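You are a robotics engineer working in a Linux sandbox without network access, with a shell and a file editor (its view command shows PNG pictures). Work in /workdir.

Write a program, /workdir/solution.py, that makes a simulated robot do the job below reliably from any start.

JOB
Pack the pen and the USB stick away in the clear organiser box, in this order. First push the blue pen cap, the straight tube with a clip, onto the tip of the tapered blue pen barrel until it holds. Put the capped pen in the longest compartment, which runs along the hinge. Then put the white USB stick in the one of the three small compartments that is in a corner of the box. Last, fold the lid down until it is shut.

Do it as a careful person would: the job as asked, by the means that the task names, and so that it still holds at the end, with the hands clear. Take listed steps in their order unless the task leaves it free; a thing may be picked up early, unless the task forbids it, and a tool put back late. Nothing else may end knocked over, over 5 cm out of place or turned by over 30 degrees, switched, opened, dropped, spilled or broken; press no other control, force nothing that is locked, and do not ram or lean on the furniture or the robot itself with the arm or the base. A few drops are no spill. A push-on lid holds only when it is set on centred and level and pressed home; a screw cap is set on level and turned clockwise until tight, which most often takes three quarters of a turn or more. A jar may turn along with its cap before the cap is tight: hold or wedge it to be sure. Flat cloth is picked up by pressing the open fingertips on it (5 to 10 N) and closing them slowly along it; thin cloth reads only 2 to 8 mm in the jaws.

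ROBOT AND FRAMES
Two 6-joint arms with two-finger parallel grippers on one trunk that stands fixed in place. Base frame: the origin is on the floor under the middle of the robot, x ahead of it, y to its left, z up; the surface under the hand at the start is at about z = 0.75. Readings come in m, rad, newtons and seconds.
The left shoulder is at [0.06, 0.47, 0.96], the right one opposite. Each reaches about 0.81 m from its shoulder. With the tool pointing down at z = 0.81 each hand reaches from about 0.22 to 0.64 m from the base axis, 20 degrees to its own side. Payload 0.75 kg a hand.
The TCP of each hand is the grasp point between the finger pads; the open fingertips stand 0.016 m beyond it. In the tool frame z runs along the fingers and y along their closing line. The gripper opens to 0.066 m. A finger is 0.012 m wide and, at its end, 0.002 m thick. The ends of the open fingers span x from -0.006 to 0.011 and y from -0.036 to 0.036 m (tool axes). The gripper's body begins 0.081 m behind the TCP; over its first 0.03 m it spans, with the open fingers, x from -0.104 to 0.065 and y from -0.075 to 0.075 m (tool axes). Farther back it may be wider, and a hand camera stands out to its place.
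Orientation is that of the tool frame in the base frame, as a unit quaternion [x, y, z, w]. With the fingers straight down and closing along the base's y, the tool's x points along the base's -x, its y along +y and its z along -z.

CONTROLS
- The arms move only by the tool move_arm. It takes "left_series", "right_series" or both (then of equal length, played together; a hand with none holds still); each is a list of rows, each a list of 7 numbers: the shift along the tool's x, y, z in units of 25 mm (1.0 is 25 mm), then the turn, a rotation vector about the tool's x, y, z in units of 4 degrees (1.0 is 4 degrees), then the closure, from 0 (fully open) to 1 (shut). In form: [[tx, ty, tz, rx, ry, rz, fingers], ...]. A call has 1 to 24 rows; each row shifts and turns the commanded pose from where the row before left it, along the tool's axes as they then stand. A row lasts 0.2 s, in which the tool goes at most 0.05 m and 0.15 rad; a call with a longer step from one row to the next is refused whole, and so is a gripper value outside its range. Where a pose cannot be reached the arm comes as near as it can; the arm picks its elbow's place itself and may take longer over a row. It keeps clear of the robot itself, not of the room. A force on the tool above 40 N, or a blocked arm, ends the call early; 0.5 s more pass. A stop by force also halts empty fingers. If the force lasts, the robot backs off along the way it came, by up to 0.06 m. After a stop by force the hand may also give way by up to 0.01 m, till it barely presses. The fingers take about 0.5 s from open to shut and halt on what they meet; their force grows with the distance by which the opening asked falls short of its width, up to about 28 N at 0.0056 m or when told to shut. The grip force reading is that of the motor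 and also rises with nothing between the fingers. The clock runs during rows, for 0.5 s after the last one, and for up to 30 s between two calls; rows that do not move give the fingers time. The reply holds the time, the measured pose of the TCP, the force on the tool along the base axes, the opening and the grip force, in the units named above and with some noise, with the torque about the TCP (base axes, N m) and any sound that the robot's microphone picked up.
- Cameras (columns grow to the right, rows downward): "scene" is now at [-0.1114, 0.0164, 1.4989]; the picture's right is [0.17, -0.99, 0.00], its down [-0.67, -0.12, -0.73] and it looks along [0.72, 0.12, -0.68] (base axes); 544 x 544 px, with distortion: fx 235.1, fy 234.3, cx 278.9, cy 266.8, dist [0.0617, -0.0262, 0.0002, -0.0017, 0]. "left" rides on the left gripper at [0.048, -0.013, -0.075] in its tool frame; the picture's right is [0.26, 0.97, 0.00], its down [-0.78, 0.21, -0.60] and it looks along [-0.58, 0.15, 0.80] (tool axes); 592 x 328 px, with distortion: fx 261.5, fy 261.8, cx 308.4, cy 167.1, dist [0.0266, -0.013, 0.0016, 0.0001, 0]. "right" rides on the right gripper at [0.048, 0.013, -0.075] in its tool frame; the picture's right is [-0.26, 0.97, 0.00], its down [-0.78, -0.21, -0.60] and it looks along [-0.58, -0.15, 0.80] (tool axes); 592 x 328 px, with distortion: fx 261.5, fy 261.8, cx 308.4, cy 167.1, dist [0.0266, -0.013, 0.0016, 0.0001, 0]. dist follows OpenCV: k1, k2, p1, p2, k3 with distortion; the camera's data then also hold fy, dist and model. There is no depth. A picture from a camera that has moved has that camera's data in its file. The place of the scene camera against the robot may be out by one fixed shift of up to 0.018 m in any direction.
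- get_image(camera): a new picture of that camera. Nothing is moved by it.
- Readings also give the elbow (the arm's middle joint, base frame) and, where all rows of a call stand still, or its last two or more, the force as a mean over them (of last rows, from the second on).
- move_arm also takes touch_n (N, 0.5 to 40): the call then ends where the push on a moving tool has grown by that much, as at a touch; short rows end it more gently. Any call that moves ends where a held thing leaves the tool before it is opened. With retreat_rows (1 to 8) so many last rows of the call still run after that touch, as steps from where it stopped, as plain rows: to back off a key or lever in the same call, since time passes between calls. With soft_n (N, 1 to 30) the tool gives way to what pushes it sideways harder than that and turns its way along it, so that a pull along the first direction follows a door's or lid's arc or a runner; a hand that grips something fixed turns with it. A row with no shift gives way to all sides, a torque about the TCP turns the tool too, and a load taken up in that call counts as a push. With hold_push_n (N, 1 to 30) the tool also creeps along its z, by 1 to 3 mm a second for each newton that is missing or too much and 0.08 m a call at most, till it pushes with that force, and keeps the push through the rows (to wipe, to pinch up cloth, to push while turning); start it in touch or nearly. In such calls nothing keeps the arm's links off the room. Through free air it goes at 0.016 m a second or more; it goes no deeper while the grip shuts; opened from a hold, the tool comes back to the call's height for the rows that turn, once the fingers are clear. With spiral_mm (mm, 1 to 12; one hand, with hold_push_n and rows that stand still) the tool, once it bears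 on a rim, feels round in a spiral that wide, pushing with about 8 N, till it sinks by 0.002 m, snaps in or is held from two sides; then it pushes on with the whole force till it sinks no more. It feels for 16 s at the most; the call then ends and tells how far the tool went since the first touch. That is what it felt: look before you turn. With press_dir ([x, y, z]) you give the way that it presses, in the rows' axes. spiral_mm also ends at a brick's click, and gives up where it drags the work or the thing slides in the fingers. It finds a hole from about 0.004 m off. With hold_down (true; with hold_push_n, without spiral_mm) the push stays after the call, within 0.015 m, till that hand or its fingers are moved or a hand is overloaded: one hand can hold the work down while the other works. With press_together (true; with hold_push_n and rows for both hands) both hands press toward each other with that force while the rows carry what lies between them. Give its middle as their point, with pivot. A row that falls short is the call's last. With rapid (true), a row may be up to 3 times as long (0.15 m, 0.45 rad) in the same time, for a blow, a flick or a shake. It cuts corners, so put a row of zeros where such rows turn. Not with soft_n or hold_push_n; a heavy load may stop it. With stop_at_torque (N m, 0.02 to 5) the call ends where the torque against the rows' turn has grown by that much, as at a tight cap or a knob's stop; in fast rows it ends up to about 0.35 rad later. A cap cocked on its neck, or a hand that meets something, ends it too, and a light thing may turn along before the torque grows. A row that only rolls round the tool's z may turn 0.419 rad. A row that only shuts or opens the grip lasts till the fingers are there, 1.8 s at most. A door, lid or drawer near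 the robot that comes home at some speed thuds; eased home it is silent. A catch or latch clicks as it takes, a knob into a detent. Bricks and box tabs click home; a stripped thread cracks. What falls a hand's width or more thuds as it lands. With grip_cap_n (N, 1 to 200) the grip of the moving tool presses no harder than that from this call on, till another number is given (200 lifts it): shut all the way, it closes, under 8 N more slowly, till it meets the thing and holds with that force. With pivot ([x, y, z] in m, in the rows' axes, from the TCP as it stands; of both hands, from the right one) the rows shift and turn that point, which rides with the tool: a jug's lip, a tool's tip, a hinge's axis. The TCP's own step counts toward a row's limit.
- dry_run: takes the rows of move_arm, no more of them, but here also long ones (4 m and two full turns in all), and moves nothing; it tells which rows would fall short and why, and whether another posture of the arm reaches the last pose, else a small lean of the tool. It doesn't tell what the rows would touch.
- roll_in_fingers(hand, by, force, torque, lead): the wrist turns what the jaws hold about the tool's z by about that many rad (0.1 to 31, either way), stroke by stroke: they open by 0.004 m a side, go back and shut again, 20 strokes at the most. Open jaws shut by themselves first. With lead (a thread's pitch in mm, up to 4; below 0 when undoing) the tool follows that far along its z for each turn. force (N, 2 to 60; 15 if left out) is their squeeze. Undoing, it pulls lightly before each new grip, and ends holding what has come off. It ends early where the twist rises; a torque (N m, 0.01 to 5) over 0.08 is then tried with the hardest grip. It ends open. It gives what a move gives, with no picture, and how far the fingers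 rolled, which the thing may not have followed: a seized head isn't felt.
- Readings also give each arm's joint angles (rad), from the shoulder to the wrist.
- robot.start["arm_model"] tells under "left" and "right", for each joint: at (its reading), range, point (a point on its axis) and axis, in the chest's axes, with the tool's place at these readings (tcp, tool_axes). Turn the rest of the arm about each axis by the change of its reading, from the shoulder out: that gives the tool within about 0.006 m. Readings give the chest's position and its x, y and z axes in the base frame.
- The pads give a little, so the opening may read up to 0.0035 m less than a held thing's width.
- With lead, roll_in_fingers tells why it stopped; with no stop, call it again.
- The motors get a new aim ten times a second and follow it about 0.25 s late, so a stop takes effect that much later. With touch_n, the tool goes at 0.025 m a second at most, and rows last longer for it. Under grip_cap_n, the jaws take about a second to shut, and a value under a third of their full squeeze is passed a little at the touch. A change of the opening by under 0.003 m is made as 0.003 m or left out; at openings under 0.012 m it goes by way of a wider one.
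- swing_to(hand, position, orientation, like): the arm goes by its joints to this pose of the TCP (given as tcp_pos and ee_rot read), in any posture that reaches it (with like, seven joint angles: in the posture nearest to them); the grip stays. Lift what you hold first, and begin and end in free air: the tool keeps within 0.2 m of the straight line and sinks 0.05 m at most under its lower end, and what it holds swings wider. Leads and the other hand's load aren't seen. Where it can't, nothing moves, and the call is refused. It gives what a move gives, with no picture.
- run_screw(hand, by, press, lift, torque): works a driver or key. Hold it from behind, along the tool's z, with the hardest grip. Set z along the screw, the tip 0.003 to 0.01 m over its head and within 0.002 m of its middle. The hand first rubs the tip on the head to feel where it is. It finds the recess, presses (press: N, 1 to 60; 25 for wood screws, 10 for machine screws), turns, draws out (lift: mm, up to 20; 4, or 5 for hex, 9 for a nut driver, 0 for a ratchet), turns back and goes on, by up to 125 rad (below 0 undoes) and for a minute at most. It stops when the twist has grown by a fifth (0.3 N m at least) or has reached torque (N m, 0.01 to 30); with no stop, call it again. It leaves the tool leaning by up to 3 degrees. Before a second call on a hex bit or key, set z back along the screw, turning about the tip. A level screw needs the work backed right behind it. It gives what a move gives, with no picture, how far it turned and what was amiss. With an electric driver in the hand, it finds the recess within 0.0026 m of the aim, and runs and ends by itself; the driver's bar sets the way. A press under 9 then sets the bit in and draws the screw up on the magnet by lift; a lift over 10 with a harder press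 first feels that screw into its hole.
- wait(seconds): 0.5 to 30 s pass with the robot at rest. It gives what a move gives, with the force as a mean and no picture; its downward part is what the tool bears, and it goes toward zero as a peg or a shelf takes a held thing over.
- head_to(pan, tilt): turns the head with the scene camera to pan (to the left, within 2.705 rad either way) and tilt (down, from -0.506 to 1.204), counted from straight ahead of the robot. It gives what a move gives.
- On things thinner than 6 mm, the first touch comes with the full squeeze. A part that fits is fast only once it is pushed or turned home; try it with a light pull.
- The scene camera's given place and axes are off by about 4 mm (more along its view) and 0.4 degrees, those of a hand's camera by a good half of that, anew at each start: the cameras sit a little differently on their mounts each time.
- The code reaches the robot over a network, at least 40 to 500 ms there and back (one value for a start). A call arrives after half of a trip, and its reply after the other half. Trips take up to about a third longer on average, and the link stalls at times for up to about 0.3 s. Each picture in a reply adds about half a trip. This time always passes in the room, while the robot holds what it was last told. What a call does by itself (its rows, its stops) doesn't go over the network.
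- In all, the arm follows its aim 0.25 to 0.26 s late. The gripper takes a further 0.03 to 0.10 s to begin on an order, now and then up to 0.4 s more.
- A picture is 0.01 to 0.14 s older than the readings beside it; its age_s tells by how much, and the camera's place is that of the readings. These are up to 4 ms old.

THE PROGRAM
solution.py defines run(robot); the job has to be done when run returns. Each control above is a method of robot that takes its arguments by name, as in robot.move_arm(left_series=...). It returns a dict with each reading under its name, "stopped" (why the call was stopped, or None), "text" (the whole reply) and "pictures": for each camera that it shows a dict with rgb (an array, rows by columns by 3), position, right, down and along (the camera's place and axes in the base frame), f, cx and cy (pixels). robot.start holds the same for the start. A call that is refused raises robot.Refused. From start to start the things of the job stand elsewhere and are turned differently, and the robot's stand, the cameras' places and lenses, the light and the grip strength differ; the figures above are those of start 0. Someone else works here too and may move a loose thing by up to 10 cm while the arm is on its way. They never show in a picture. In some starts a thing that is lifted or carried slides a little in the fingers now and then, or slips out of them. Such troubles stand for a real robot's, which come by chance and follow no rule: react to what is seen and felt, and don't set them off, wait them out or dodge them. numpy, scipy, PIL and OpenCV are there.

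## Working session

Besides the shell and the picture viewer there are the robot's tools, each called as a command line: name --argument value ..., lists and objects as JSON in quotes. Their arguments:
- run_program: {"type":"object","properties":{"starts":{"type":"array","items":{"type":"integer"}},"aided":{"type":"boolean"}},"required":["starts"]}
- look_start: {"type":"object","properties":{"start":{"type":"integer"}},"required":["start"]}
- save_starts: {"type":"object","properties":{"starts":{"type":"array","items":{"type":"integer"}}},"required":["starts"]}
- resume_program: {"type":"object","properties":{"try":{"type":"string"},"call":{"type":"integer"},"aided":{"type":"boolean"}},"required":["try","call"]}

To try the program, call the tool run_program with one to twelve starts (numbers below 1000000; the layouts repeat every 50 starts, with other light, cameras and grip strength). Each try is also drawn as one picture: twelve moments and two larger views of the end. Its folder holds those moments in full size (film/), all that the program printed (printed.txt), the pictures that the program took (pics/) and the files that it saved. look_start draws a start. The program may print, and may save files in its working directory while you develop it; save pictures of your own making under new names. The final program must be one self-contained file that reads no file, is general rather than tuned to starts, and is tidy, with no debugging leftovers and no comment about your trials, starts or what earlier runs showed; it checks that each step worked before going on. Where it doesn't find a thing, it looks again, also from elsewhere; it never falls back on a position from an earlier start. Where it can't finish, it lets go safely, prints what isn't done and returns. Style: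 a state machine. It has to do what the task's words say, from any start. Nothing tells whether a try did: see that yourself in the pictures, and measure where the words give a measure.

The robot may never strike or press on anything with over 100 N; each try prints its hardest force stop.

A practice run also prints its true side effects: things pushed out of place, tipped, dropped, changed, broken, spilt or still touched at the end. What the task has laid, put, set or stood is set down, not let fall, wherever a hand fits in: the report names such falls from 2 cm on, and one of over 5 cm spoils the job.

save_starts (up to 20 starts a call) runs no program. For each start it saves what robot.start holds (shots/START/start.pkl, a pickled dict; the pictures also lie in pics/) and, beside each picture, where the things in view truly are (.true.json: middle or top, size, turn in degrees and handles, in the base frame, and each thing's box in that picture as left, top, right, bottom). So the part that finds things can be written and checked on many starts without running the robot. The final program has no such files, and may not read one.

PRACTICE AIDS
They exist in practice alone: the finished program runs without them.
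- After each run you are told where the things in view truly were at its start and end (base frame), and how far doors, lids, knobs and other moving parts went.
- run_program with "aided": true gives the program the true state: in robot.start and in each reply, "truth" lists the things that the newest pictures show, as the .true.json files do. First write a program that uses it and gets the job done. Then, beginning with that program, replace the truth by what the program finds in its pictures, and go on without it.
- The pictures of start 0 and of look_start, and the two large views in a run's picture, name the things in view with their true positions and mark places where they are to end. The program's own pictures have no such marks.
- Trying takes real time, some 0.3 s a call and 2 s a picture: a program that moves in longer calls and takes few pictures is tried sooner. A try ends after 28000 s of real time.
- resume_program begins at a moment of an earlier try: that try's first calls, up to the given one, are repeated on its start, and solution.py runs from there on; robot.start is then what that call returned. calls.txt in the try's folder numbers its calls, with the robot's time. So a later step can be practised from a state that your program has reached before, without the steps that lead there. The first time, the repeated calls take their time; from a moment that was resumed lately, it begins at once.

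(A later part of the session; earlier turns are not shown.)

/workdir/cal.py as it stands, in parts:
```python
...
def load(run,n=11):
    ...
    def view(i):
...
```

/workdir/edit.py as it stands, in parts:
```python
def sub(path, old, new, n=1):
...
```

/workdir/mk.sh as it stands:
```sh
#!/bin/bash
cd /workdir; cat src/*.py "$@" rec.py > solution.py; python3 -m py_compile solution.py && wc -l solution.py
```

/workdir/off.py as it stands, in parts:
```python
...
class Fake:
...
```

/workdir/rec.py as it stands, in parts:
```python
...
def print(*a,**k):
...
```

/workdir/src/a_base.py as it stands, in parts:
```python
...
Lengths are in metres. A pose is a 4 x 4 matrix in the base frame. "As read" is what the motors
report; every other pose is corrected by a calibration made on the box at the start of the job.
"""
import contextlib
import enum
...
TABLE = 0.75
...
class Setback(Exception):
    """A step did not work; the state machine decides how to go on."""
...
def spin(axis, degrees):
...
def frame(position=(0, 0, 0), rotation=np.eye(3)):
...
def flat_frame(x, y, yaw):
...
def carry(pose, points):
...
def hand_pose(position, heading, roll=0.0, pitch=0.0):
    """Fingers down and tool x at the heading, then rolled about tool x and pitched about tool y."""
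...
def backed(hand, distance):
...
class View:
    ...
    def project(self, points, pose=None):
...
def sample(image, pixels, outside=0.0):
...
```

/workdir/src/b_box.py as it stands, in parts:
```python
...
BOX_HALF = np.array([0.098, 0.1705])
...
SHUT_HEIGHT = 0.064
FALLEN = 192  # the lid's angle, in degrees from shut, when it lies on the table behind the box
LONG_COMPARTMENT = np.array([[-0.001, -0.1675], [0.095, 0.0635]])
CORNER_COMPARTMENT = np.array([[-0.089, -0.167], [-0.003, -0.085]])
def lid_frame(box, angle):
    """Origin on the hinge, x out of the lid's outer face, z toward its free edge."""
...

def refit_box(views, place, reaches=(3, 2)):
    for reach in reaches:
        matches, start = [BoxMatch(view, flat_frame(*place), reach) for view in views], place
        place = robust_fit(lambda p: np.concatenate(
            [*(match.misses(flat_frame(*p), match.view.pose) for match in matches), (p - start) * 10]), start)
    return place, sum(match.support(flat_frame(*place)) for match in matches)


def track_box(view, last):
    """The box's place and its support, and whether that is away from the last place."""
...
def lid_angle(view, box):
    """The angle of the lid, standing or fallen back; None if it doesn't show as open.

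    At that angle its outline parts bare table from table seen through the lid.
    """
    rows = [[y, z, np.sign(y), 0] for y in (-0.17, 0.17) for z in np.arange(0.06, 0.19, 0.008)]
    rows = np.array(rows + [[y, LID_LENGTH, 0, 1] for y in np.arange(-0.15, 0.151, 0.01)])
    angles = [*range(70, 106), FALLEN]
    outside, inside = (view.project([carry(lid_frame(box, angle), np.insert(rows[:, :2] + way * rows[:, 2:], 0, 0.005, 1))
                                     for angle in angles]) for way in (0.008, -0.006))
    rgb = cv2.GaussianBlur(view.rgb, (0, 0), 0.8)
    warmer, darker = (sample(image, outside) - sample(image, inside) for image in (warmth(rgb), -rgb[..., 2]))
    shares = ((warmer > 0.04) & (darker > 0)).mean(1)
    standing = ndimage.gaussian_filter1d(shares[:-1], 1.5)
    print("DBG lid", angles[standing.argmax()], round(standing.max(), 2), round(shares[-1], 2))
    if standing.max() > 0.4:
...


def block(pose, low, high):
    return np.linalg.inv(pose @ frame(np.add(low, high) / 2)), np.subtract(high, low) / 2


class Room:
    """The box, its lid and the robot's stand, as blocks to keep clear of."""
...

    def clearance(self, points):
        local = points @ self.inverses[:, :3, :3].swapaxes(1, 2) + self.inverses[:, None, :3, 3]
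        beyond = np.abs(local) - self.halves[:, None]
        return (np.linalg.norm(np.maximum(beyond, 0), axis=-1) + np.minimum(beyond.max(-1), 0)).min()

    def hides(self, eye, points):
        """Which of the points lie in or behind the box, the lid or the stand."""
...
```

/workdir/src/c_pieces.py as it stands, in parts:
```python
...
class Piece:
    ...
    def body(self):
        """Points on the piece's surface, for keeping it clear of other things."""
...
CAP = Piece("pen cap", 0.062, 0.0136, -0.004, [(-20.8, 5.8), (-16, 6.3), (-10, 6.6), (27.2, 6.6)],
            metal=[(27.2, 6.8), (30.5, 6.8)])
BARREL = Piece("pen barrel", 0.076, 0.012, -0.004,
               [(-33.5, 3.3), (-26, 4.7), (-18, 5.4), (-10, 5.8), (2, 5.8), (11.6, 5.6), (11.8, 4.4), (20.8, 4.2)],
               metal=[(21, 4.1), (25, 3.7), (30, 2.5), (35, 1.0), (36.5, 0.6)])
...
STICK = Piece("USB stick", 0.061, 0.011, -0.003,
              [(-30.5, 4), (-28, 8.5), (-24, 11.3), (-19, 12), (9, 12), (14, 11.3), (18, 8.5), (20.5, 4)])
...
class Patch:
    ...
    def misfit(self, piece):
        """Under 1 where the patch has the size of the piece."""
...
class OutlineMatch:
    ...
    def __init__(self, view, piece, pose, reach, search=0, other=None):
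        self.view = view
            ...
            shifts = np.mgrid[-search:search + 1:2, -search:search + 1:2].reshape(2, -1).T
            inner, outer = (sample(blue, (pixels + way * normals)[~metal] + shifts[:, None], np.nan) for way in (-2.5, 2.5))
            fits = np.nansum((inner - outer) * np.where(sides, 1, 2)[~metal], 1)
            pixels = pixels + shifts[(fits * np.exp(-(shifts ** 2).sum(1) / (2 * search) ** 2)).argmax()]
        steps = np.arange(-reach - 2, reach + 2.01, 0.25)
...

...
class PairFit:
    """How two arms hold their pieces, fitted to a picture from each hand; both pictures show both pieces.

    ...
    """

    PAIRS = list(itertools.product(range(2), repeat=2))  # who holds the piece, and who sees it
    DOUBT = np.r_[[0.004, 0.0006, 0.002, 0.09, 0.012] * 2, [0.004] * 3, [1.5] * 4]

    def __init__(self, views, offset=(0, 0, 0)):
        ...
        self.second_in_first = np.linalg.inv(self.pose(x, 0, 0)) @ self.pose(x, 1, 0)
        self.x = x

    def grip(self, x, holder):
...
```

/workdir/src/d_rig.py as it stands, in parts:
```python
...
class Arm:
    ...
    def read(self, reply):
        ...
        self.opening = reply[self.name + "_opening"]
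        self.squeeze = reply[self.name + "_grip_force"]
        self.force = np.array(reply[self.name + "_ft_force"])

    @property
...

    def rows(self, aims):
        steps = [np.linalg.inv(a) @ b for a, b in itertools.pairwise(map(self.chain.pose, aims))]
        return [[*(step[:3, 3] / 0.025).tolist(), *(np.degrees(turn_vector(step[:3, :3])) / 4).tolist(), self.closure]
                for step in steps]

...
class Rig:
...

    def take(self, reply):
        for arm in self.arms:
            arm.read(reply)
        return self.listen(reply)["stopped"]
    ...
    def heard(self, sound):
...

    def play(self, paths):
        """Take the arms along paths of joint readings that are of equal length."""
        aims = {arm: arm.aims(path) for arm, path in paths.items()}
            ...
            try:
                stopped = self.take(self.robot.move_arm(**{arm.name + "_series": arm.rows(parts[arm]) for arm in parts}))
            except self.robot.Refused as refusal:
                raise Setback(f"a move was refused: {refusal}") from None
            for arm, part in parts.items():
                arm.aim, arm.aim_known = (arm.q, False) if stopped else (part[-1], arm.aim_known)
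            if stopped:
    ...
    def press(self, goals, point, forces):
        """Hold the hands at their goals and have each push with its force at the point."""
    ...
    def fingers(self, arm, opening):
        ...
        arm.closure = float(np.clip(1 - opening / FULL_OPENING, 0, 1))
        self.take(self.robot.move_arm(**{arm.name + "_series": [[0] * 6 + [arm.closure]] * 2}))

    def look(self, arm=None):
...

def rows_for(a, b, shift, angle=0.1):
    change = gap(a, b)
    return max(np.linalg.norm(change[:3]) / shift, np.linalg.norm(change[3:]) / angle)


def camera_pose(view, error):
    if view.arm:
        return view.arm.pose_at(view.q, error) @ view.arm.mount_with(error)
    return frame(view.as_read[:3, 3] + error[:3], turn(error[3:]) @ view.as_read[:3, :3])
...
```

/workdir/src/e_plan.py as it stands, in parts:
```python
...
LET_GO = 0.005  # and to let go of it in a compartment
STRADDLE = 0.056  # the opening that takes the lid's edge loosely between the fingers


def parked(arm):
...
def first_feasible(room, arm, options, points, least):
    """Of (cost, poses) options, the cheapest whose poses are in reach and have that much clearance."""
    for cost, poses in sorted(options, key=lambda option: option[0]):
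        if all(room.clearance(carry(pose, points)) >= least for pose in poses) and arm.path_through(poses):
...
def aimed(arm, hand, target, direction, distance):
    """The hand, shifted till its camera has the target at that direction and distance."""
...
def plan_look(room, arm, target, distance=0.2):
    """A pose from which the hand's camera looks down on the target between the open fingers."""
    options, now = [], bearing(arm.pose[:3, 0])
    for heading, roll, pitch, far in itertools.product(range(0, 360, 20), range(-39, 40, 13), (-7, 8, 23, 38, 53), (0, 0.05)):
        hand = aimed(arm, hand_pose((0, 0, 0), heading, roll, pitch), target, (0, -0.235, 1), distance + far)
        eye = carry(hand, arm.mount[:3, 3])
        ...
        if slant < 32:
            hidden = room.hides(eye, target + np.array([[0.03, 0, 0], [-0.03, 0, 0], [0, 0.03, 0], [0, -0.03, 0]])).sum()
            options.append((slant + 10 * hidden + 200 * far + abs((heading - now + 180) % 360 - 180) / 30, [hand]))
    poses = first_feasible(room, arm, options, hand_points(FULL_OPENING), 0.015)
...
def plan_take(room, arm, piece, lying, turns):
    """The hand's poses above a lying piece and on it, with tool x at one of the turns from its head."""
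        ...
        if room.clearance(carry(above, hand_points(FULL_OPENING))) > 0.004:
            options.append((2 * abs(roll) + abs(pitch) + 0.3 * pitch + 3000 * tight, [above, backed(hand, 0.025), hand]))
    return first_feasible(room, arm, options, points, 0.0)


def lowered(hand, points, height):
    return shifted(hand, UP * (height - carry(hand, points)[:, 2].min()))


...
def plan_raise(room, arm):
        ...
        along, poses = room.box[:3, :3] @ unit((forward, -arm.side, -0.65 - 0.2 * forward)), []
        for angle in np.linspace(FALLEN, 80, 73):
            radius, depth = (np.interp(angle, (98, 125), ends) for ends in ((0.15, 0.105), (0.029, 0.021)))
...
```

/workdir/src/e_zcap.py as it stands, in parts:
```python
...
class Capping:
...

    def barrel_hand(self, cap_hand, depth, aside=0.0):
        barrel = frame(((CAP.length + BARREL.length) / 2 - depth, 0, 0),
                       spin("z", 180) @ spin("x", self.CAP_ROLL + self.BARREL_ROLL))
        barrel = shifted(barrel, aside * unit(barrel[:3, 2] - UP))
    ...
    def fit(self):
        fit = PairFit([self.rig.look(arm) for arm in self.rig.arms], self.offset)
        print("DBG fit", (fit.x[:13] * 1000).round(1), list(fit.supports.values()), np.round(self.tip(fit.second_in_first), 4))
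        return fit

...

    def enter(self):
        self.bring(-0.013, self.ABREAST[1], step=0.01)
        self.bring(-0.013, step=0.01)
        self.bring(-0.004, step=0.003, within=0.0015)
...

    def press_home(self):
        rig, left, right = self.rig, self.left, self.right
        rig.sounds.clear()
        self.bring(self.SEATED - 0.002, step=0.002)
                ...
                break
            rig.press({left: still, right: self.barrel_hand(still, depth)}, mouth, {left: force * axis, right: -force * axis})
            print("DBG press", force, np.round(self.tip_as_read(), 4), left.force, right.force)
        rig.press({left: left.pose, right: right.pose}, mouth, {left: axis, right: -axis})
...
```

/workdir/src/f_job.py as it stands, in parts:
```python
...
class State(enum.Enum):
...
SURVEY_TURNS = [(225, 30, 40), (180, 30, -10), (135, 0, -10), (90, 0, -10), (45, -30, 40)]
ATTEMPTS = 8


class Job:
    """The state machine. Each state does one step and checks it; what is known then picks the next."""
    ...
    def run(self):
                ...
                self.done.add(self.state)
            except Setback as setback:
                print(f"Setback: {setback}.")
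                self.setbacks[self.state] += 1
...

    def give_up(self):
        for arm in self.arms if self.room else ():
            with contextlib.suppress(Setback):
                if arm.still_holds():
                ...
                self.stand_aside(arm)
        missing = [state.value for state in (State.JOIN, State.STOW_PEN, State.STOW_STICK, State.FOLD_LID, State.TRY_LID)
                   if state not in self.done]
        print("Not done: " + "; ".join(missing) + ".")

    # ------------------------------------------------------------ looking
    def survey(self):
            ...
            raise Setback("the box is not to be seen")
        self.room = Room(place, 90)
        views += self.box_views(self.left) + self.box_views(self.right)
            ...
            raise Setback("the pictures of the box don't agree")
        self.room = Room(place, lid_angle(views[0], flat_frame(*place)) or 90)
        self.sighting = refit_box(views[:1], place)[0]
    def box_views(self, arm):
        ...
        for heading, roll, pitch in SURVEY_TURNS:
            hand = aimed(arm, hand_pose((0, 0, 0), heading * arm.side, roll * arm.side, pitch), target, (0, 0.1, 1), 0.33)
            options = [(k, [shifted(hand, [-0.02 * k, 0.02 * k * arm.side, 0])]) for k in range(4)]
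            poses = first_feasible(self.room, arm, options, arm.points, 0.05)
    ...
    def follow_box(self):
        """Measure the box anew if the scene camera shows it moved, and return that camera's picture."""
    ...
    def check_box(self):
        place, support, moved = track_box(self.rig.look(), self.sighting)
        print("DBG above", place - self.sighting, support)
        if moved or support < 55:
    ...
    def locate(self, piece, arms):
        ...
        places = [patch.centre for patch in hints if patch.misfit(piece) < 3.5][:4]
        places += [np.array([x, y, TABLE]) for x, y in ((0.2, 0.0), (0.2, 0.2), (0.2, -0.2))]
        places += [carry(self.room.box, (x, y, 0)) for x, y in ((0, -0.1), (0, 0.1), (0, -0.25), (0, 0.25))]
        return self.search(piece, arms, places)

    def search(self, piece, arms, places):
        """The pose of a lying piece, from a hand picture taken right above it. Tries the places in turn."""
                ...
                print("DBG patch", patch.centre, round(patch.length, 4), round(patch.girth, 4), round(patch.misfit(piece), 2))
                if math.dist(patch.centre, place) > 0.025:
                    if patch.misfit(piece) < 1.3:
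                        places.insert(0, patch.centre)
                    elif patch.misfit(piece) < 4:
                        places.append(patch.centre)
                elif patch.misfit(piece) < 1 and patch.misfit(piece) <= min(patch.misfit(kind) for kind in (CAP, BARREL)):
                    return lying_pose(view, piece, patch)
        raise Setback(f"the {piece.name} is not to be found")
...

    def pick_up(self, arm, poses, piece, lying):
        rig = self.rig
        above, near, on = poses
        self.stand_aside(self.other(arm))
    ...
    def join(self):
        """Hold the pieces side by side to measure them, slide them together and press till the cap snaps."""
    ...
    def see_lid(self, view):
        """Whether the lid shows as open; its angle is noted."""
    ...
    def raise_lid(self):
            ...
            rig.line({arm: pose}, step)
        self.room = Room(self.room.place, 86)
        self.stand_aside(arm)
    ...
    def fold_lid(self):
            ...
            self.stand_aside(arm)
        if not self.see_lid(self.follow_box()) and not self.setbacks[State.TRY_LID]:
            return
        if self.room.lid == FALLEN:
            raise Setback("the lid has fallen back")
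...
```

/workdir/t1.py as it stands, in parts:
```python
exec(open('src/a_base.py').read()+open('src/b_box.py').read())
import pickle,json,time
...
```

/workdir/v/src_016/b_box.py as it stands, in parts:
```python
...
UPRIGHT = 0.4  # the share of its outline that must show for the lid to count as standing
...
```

```bash
cd /workdir; cat off.py; cat > t30.py <<'E'
from off import *
import json,glob
from multiprocessing import Pool
job=Job(Fake(0)); L,R=job.arms
def one(a):
    b,yaw,x,y=a; P=STICK
    room=Room(np.array(b),87); lying=frame((x,y,TABLE+P.height/2),spin('z',yaw))
    pts=carry(lying,P.body()); loc=carry(np.linalg.inv(room.box),pts)[:,:2]
    gapb=np.linalg.norm(np.maximum(np.abs(loc)-BOX_HALF,0),axis=1).min(); gaps=pts[:,0].min()-.15
    if gapb<.003 or gaps<0: return None
    look=any(plan_look(room,arm,lying[:3,3]) is not None for arm in(R,L))
    take=any(plan_take(room,arm,P,lying,[0,180]) for arm in(R,L))
    return a,gapb,gaps,look,take
if __name__=='__main__':
    rng=np.random.default_rng(0); A=[]
    for s in range(30):
        T={o['name']:o for o in json.load(open(glob.glob(f'shots/{s}/pics/*scene.true.json')[0]))['things']}
        if 'wide USB stick' not in T: print('no',s); continue
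        c=T['wide USB stick']; b=T['organiser box']['centre']
        for k in range(12):
            r=rng.uniform(.04,.1); t=rng.uniform(0,6.283)
            A.append(((b[0],b[1],0),c['yaw']+rng.uniform(-15,15),c['centre'][0]+r*np.cos(t),c['centre'][1]+r*np.sin(t)))
    with Pool(2) as pool: R_=[r for r in pool.map(one,A) if r]
    print(len(R_))
    for a,gb,gs,look,take in R_:
        if not(look and take): print(a[0][:2],round(a[1]),np.round(a[2:],3),round(gb,3),round(gs,3),look,take)
E
time python3 t30.py
```

```text
import pickle,sys,numpy as np
np.set_printoptions(suppress=True,precision=4,linewidth=200)
import glob
src=''.join(open(f).read() for f in sorted(glob.glob('src/*.py')))
exec(compile(src,'src','exec'))
def mm(x): return np.round(np.array(x)*1000,1)
class Fake:
    def __init__(s,n=0): s.start=pickle.load(open(f'shots/{n}/start.pkl','rb'))
BOXES=[(x,y,0.) for x in(.457,.507) for y in(.02,.07,.12)]
from mont import mont
def vw(l):
    v=View(l['pic']); v.pose=l['pose']; v.hand=l['hand']; return v
def strip(v,c,ax,L=.05,W=.012,res=.0002):
    side=unit(np.cross(ax,c-v.pose[:3,3]))
    s=np.arange(-L,L,res); t=np.arange(-W,W,res)
    P=c+s[None,:,None]*ax+t[:,None,None]*side
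    px=v.project(P).astype(np.float32)
    return cv2.remap(v.rgb,px[...,0],px[...,1],cv2.INTER_CUBIC)
323
(0.457, 0.07) -141 [ 0.182 -0.151] 0.151 0.001 True False
(0.457, 0.07) -92 [ 0.337 -0.107] 0.01 0.174 True False
(0.457, 0.02) 167 [ 0.356 -0.17 ] 0.007 0.174 True False
(0.507, 0.02) -98 [ 0.388 -0.107] 0.005 0.222 True False
(0.457, 0.02) 142 [ 0.183 -0.386] 0.282 0.001 True False
real	0m28.621s
user	0m55.855s
sys	0m0.115s
```

```bash
cd /workdir; grep -l "no longer where\|missed the\|not in the fingers" runs/*/printed.txt runs/*/out.txt 2>/dev/null | sed 's/\/[a-z]*.txt//' | sort -u | while read d; do echo $d $(grep -h "Setback" $d/printed.txt | cut -c1-70 | head -4| tr '\n' ' '); done
```

```text
runs/010_start1 [67] Setback: the pen cap is no longer where it was. [75] Setback: the pen cap is no longer where it was. [83] Setback: the pen cap is no longer where it was. [91] Setback: the pen cap is no longer where it was.
runs/014_start3 [108] Setback: the tip caught on the cap's mouth. [167] Setback: the tip missed the cap's mouth. [222] Setback: the tip caught on the cap's mouth. [262] Setback: a straight move is out of reach.
runs/016_start13 [105] Setback: the USB stick is no longer where it was.
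runs/024_start19 [45] Setback: TEST drop. [83] Setback: TEST drop. [131] Setback: TEST drop. [169] Setback: the box is no longer where it was.
runs/025_start29 [112] Setback: the fingers missed the USB stick.
runs/026_start55 [109] Setback: the fingers missed the USB stick.
runs/026_start62 [105] Setback: the USB stick is no longer where it was.
```

```bash
cd /workdir; cp -r src v/src_026; cat edit.py; for f in src/*.py; do grep -v "DBG" $f > /tmp/x && cp /tmp/x $f; done; python3 - <<'E'
from edit import *
sub('src/c_pieces.py',"        self.x = x\n","")
sub('src/e_zcap.py',"""        fit = PairFit([self.rig.look(arm) for arm in self.rig.arms], self.offset)
        return fit
""","""        return PairFit([self.rig.look(arm) for arm in self.rig.arms], self.offset)
""")
E
awk 'length>120{print FILENAME":"FNR": "length}' src/*.py
python3 - <<'E'
import ast,glob,collections
src=''.join(open(f).read() for f in sorted(glob.glob('/workdir/src/*.py')))
t=ast.parse(src)
# unused locals
for fn in ast.walk(t):
    if isinstance(fn,ast.FunctionDef):
        st=collections.Counter(); ld=collections.Counter()
        for n in ast.walk(fn):
            if isinstance(n,ast.Name): (st if isinstance(n.ctx,ast.Store) else ld)[n.id]+=1
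        for a in fn.args.args: st[a.arg]+=1
        u=[k for k in st if k not in ld and k not in('_','self')]
        if u: print('unused in',fn.name,u)
names=collections.Counter(n.id for n in ast.walk(t) if isinstance(n,ast.Name) and isinstance(n.ctx,ast.Load))
attrs=collections.Counter(n.attr for n in ast.walk(t) if isinstance(n,ast.Attribute) and isinstance(n.ctx,ast.Load))
for n in ast.walk(t):
    if isinstance(n,(ast.FunctionDef,ast.ClassDef)) and not names[n.name] and not attrs[n.name] and n.name!='__init__': print('unused def',n.name)
    if isinstance(n,ast.Attribute) and isinstance(n.ctx,ast.Store) and not attrs[n.attr]: print('unused attr',n.attr)
for n in t.body:
    if isinstance(n,ast.Assign):
        for m in ast.walk(n.targets[0]):
            if isinstance(m,ast.Name) and not names[m.id]: print('unused const',m.id)
E
```

```text
def sub(path, old, new, n=1):
    path='/workdir/src/'+path
    s=open(path).read()
    assert s.count(old)>=1, (path, old[:60])
    open(path,'w').write(s.replace(old,new) if n==0 else s.replace(old,new,n))
def cut(path, start, end, new):
    path='/workdir/src/'+path
    s=open(path).read(); a=s.index(start); b=s.index(end,a) if end else len(s)
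    open(path,'w').write(s[:a]+new+s[b:])
src/b_box.py:133: 122
src/c_pieces.py:156: 124
src/d_rig.py:170: 121
src/e_plan.py:48: 126
src/e_plan.py:53: 121
src/e_plan.py:69: 121
src/e_zcap.py:89: 126
src/f_job.py:137: 121
src/f_job.py:170: 122
src/f_job.py:226: 122
unused in first_feasible ['cost']
unused in check_box ['place']
unused attr squeeze
unused attr forceTraceback (most recent call last):
  File "<stdin>", line 2, in <module>
  File "/workdir/edit.py", line 3, in sub
    s=open(path).read()
      ~~~~^^^^^^
FileNotFoundError: [Errno 2] No such file or directory: '/workdir/src/src/c_pieces.py'
```

```bash
cd /workdir; python3 - <<'E'
from edit import *
# --- box
sub('b_box.py',"""FALLEN = 192  # the lid's angle, in degrees from shut, when it lies on the table behind the box
""","""UPRIGHT = 90  # the lid's angles are in degrees from shut
FALLEN = 192  # the lid lies on the table behind the box
""")
sub('b_box.py',"""    outside, inside = (view.project([carry(lid_frame(box, angle), np.insert(rows[:, :2] + way * rows[:, 2:], 0, 0.005, 1))
                                     for angle in angles]) for way in (0.008, -0.006))
""","""    outlines = (np.insert(rows[:, :2] + way * rows[:, 2:], 0, 0.005, 1) for way in (0.008, -0.006))
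    outside, inside = (view.project([carry(lid_frame(box, angle), outline) for angle in angles])
                       for outline in outlines)
""")
sub('b_box.py',"""def refit_box(views, place, reaches=(3, 2)):
""","""def refit_box(views, place, reaches=(3, 2)):
    \"\"\"The box's place, refined on these pictures, and how many points support it.\"\"\"
""")
sub('b_box.py',"""def block(pose, low, high):
""","""def block(pose, low, high):
    \"\"\"A cuboid between two corners in the pose's frame, as the inverse of its own pose and its half size.\"\"\"
""")
sub('b_box.py',"""    def clearance(self, points):
""","""    def clearance(self, points):
        \"\"\"The least distance from the points to a block; below 0 where one is inside.\"\"\"
""")
# --- pieces
sub('c_pieces.py',"        self.x = x\n","")
sub('c_pieces.py',"""            inner, outer = (sample(blue, (pixels + way * normals)[~metal] + shifts[:, None], np.nan) for way in (-2.5, 2.5))
""","""            inner, outer = (sample(blue, (pixels + way * normals)[~metal] + shifts[:, None], np.nan)
                            for way in (-2.5, 2.5))
""")
sub('c_pieces.py',"""    DOUBT = np.r_[[0.004,""","""    # Likely size of the unknowns: each piece's shift and tilt in the fingers, the offset, each outline's swell.
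    DOUBT = np.r_[[0.004,""")
# --- rig
sub('d_rig.py',"""        self.squeeze = reply[self.name + "_grip_force"]
        self.force = np.array(reply[self.name + "_ft_force"])
""","")
sub('d_rig.py',"""            try:
                stopped = self.take(self.robot.move_arm(**{arm.name + "_series": arm.rows(parts[arm]) for arm in parts}))
            except self.robot.Refused as refusal:
                raise Setback(f"a move was refused: {refusal}") from None
""","""            stopped = self.move({arm: arm.rows(part) for arm, part in parts.items()})
""")
sub('d_rig.py',"""    def play(self, paths):
""","""    def move(self, rows):
        \"\"\"Send each arm its rows; returns why the move was stopped, or None.\"\"\"
        try:
            return self.take(self.robot.move_arm(**{arm.name + "_series": rows[arm] for arm in rows}))
        except self.robot.Refused as refusal:
            raise Setback(f"a move was refused: {refusal}") from None

    def play(self, paths):
""")
sub('d_rig.py',"""        self.take(self.robot.move_arm(**{arm.name + "_series": [[0] * 6 + [arm.closure]] * 2}))
""","""        self.move({arm: [[0] * 6 + [arm.closure]] * 2})
""")
sub('d_rig.py',"""    def take(self, reply):
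""","""    def take(self, reply):
        \"\"\"Note a reply's readings and sounds; returns why its call was stopped, or None.\"\"\"
""")
sub('d_rig.py',"""    def rows(self, aims):
""","""    def rows(self, aims):
        \"\"\"The rows for move_arm that lead from each aim to the next.\"\"\"
""")
sub('d_rig.py',"""def rows_for(a, b, shift, angle=0.1):
""","""def rows_for(a, b, shift, angle=0.1):
    \"\"\"How many steps of that shift and angle it takes from pose a to pose b.\"\"\"
""")
sub('d_rig.py',"""def camera_pose(view, error):
""","""def camera_pose(view, error):
    \"\"\"The true pose of the picture's camera, given the errors of its arm or of the scene camera.\"\"\"
""")
# --- plans
sub('e_plan.py',"""STRADDLE = 0.056  # the opening that takes the lid's edge loosely between the fingers
""","""STRADDLE = 0.056  # the opening that takes the lid's edge loosely between the fingers
RAISED = 80  # the angle to which a fallen lid is led
""")
sub('e_plan.py',"np.linspace(FALLEN, 80, 73)","np.linspace(FALLEN, RAISED, 73)")
sub('e_plan.py',"    for cost, poses in sorted(options","    for _, poses in sorted(options")
sub('e_plan.py',"""    for heading, roll, pitch, far in itertools.product(range(0, 360, 20), range(-39, 40, 13), (-7, 8, 23, 38, 53), (0, 0.05)):
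""","""    turns = itertools.product(range(0, 360, 20), range(-39, 40, 13), (-7, 8, 23, 38, 53))
    around = target + 0.03 * np.array([[1, 0, 0], [-1, 0, 0], [0, 1, 0], [0, -1, 0]])
    for (heading, roll, pitch), far in itertools.product(turns, (0, 0.05)):
""")
sub('e_plan.py',"""            hidden = room.hides(eye, target + np.array([[0.03, 0, 0], [-0.03, 0, 0], [0, 0.03, 0], [0, -0.03, 0]])).sum()
""","""            hidden = room.hides(eye, around).sum()
""")
sub('e_plan.py',"""            options.append((2 * abs(roll) + abs(pitch) + 0.3 * pitch + 3000 * tight, [above, backed(hand, 0.025), hand]))
""","""            cost = 2 * abs(roll) + abs(pitch) + 0.3 * pitch + 3000 * tight
            options.append((cost, [above, backed(hand, 0.025), hand]))
""")
sub('e_plan.py',"""def lowered(hand, points, height):
""","""def lowered(hand, points, height):
    \"\"\"The hand, shifted till the lowest of its points is at that height.\"\"\"
""")
# --- capping
sub('e_zcap.py',"""        fit = PairFit([self.rig.look(arm) for arm in self.rig.arms], self.offset)
        return fit
""","""        return PairFit([self.rig.look(arm) for arm in self.rig.arms], self.offset)
""")
sub('e_zcap.py',"""            rig.press({left: still, right: self.barrel_hand(still, depth)}, mouth, {left: force * axis, right: -force * axis})
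""","""            goals = {left: still, right: self.barrel_hand(still, depth)}
            rig.press(goals, mouth, {left: force * axis, right: -force * axis})
""")
sub('e_zcap.py',"""    def enter(self):
""","""    def enter(self):
        \"\"\"Bring the tip before the mouth, slide it in, and look that it is inside.\"\"\"
""")
sub('e_zcap.py',"""    def press_home(self):
""","""    def press_home(self):
        \"\"\"Push the pieces together, harder step by step, till the snap is heard.\"\"\"
""")
sub('e_zcap.py',"""    def barrel_hand(self, cap_hand, depth, aside=0.0):
""","""    def barrel_hand(self, cap_hand, depth, aside=0.0):
        \"\"\"The right hand's pose that has the barrel parallel to the cap, at that depth and that far aside.\"\"\"
""")
# --- job
sub('f_job.py',"""ATTEMPTS = 8
""","""# Where a hand's camera looks for what the scene camera can't see: behind the stand, and in and beside the box.
BLIND_SPOTS = [(0.2, 0.0, TABLE), (0.2, 0.2, TABLE), (0.2, -0.2, TABLE)]
BLIND_SPOTS_AT_BOX = [(0, -0.1, 0), (0, 0.1, 0), (0, -0.25, 0), (0, 0.25, 0)]
ATTEMPTS = 8
""")
sub('f_job.py',"""        places += [np.array([x, y, TABLE]) for x, y in ((0.2, 0.0), (0.2, 0.2), (0.2, -0.2))]
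        places += [carry(self.room.box, (x, y, 0)) for x, y in ((0, -0.1), (0, 0.1), (0, -0.25), (0, 0.25))]
        return self.search(piece, arms, places)
""","""        return self.search(piece, arms, [*places, *np.array(BLIND_SPOTS), *carry(self.room.box, BLIND_SPOTS_AT_BOX)])
""")
sub('f_job.py',"""        missing = [state.value for state in (State.JOIN, State.STOW_PEN, State.STOW_STICK, State.FOLD_LID, State.TRY_LID)
                   if state not in self.done]
        print("Not done: " + "; ".join(missing) + ".")
""","""        goals = (State.JOIN, State.STOW_PEN, State.STOW_STICK, State.FOLD_LID, State.TRY_LID)
        print("Not done: " + "; ".join(state.value for state in goals if state not in self.done) + ".")
""")
sub('f_job.py',"""    def give_up(self):
""","""    def give_up(self):
        \"\"\"Lay down what is held, move the hands clear, and tell what is left undone.\"\"\"
""")
sub('f_job.py',"self.room = Room(place, 90)","self.room = Room(place, UPRIGHT)")
sub('f_job.py',"flat_frame(*place)) or 90)","flat_frame(*place)) or UPRIGHT)")
sub('f_job.py',"Room(self.room.place, 86)","Room(self.room.place, RAISED)")
sub('f_job.py',"""            hand = aimed(arm, hand_pose((0, 0, 0), heading * arm.side, roll * arm.side, pitch), target, (0, 0.1, 1), 0.33)
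""","""            turned = hand_pose((0, 0, 0), heading * arm.side, roll * arm.side, pitch)
            hand = aimed(arm, turned, target, (0, 0.1, 1), 0.33)
""")
sub('f_job.py',"""        place, support, moved = track_box(self.rig.look(), self.sighting)
""","""        _, support, moved = track_box(self.rig.look(), self.sighting)
""")
sub('f_job.py',"""                if math.dist(patch.centre, place) > 0.025:
                    if patch.misfit(piece) < 1.3:
                        places.insert(0, patch.centre)
                    elif patch.misfit(piece) < 4:
                        places.append(patch.centre)
                elif patch.misfit(piece) < 1 and patch.misfit(piece) <= min(patch.misfit(kind) for kind in (CAP, BARREL)):
""","""                misfit = patch.misfit(piece)
                if math.dist(patch.centre, place) > 0.025:
                    if misfit < 1.3:
                        places.insert(0, patch.centre)
                    elif misfit < 4:
                        places.append(patch.centre)
                elif misfit < 1 and misfit <= min(patch.misfit(CAP), patch.misfit(BARREL)):
""")
sub('f_job.py',"""    def pick_up(self, arm, poses, piece, lying):
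""","""    def pick_up(self, arm, poses, piece, lying):
        \"\"\"Look once more that the piece is still there, grip it, lift it, and feel that it came along.\"\"\"
""")
sub('f_job.py',"""        if not self.see_lid(self.follow_box()) and not self.setbacks[State.TRY_LID]:
            return
""","""        if not self.see_lid(self.follow_box()) and not self.setbacks[State.TRY_LID]:
            return  # it seems to be down already; the next state feels whether it is
""")
sub('f_job.py',"""            except Setback as setback:
                print""","""            except (Setback, ValueError) as setback:  # a fit raises ValueError on a picture that shows too little
                print""")
sub('a_base.py','''report; every other pose is corrected by a calibration made on the box at the start of the job.
''','''report; every other pose is corrected by a calibration made on the box at the start of the job.
The state machine, Job, stands at the end of the file.
''')
E
awk 'length>120{print FILENAME":"FNR": "length}' src/*.py; cat src/*.py > /tmp/f.py; python3 -m py_compile /tmp/f.py; wc -l /tmp/f.py; grep -n "force\b\|squeeze" rec.py x2.py | head; diff <(cat v/src_026/*.py | grep -v DBG) /tmp/f.py | grep -c '^[<>]'
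```

```text
1601 /tmp/f.py
97
```

```bash
cd /workdir; ./mk.sh
```

```text
1648 solution.py
```

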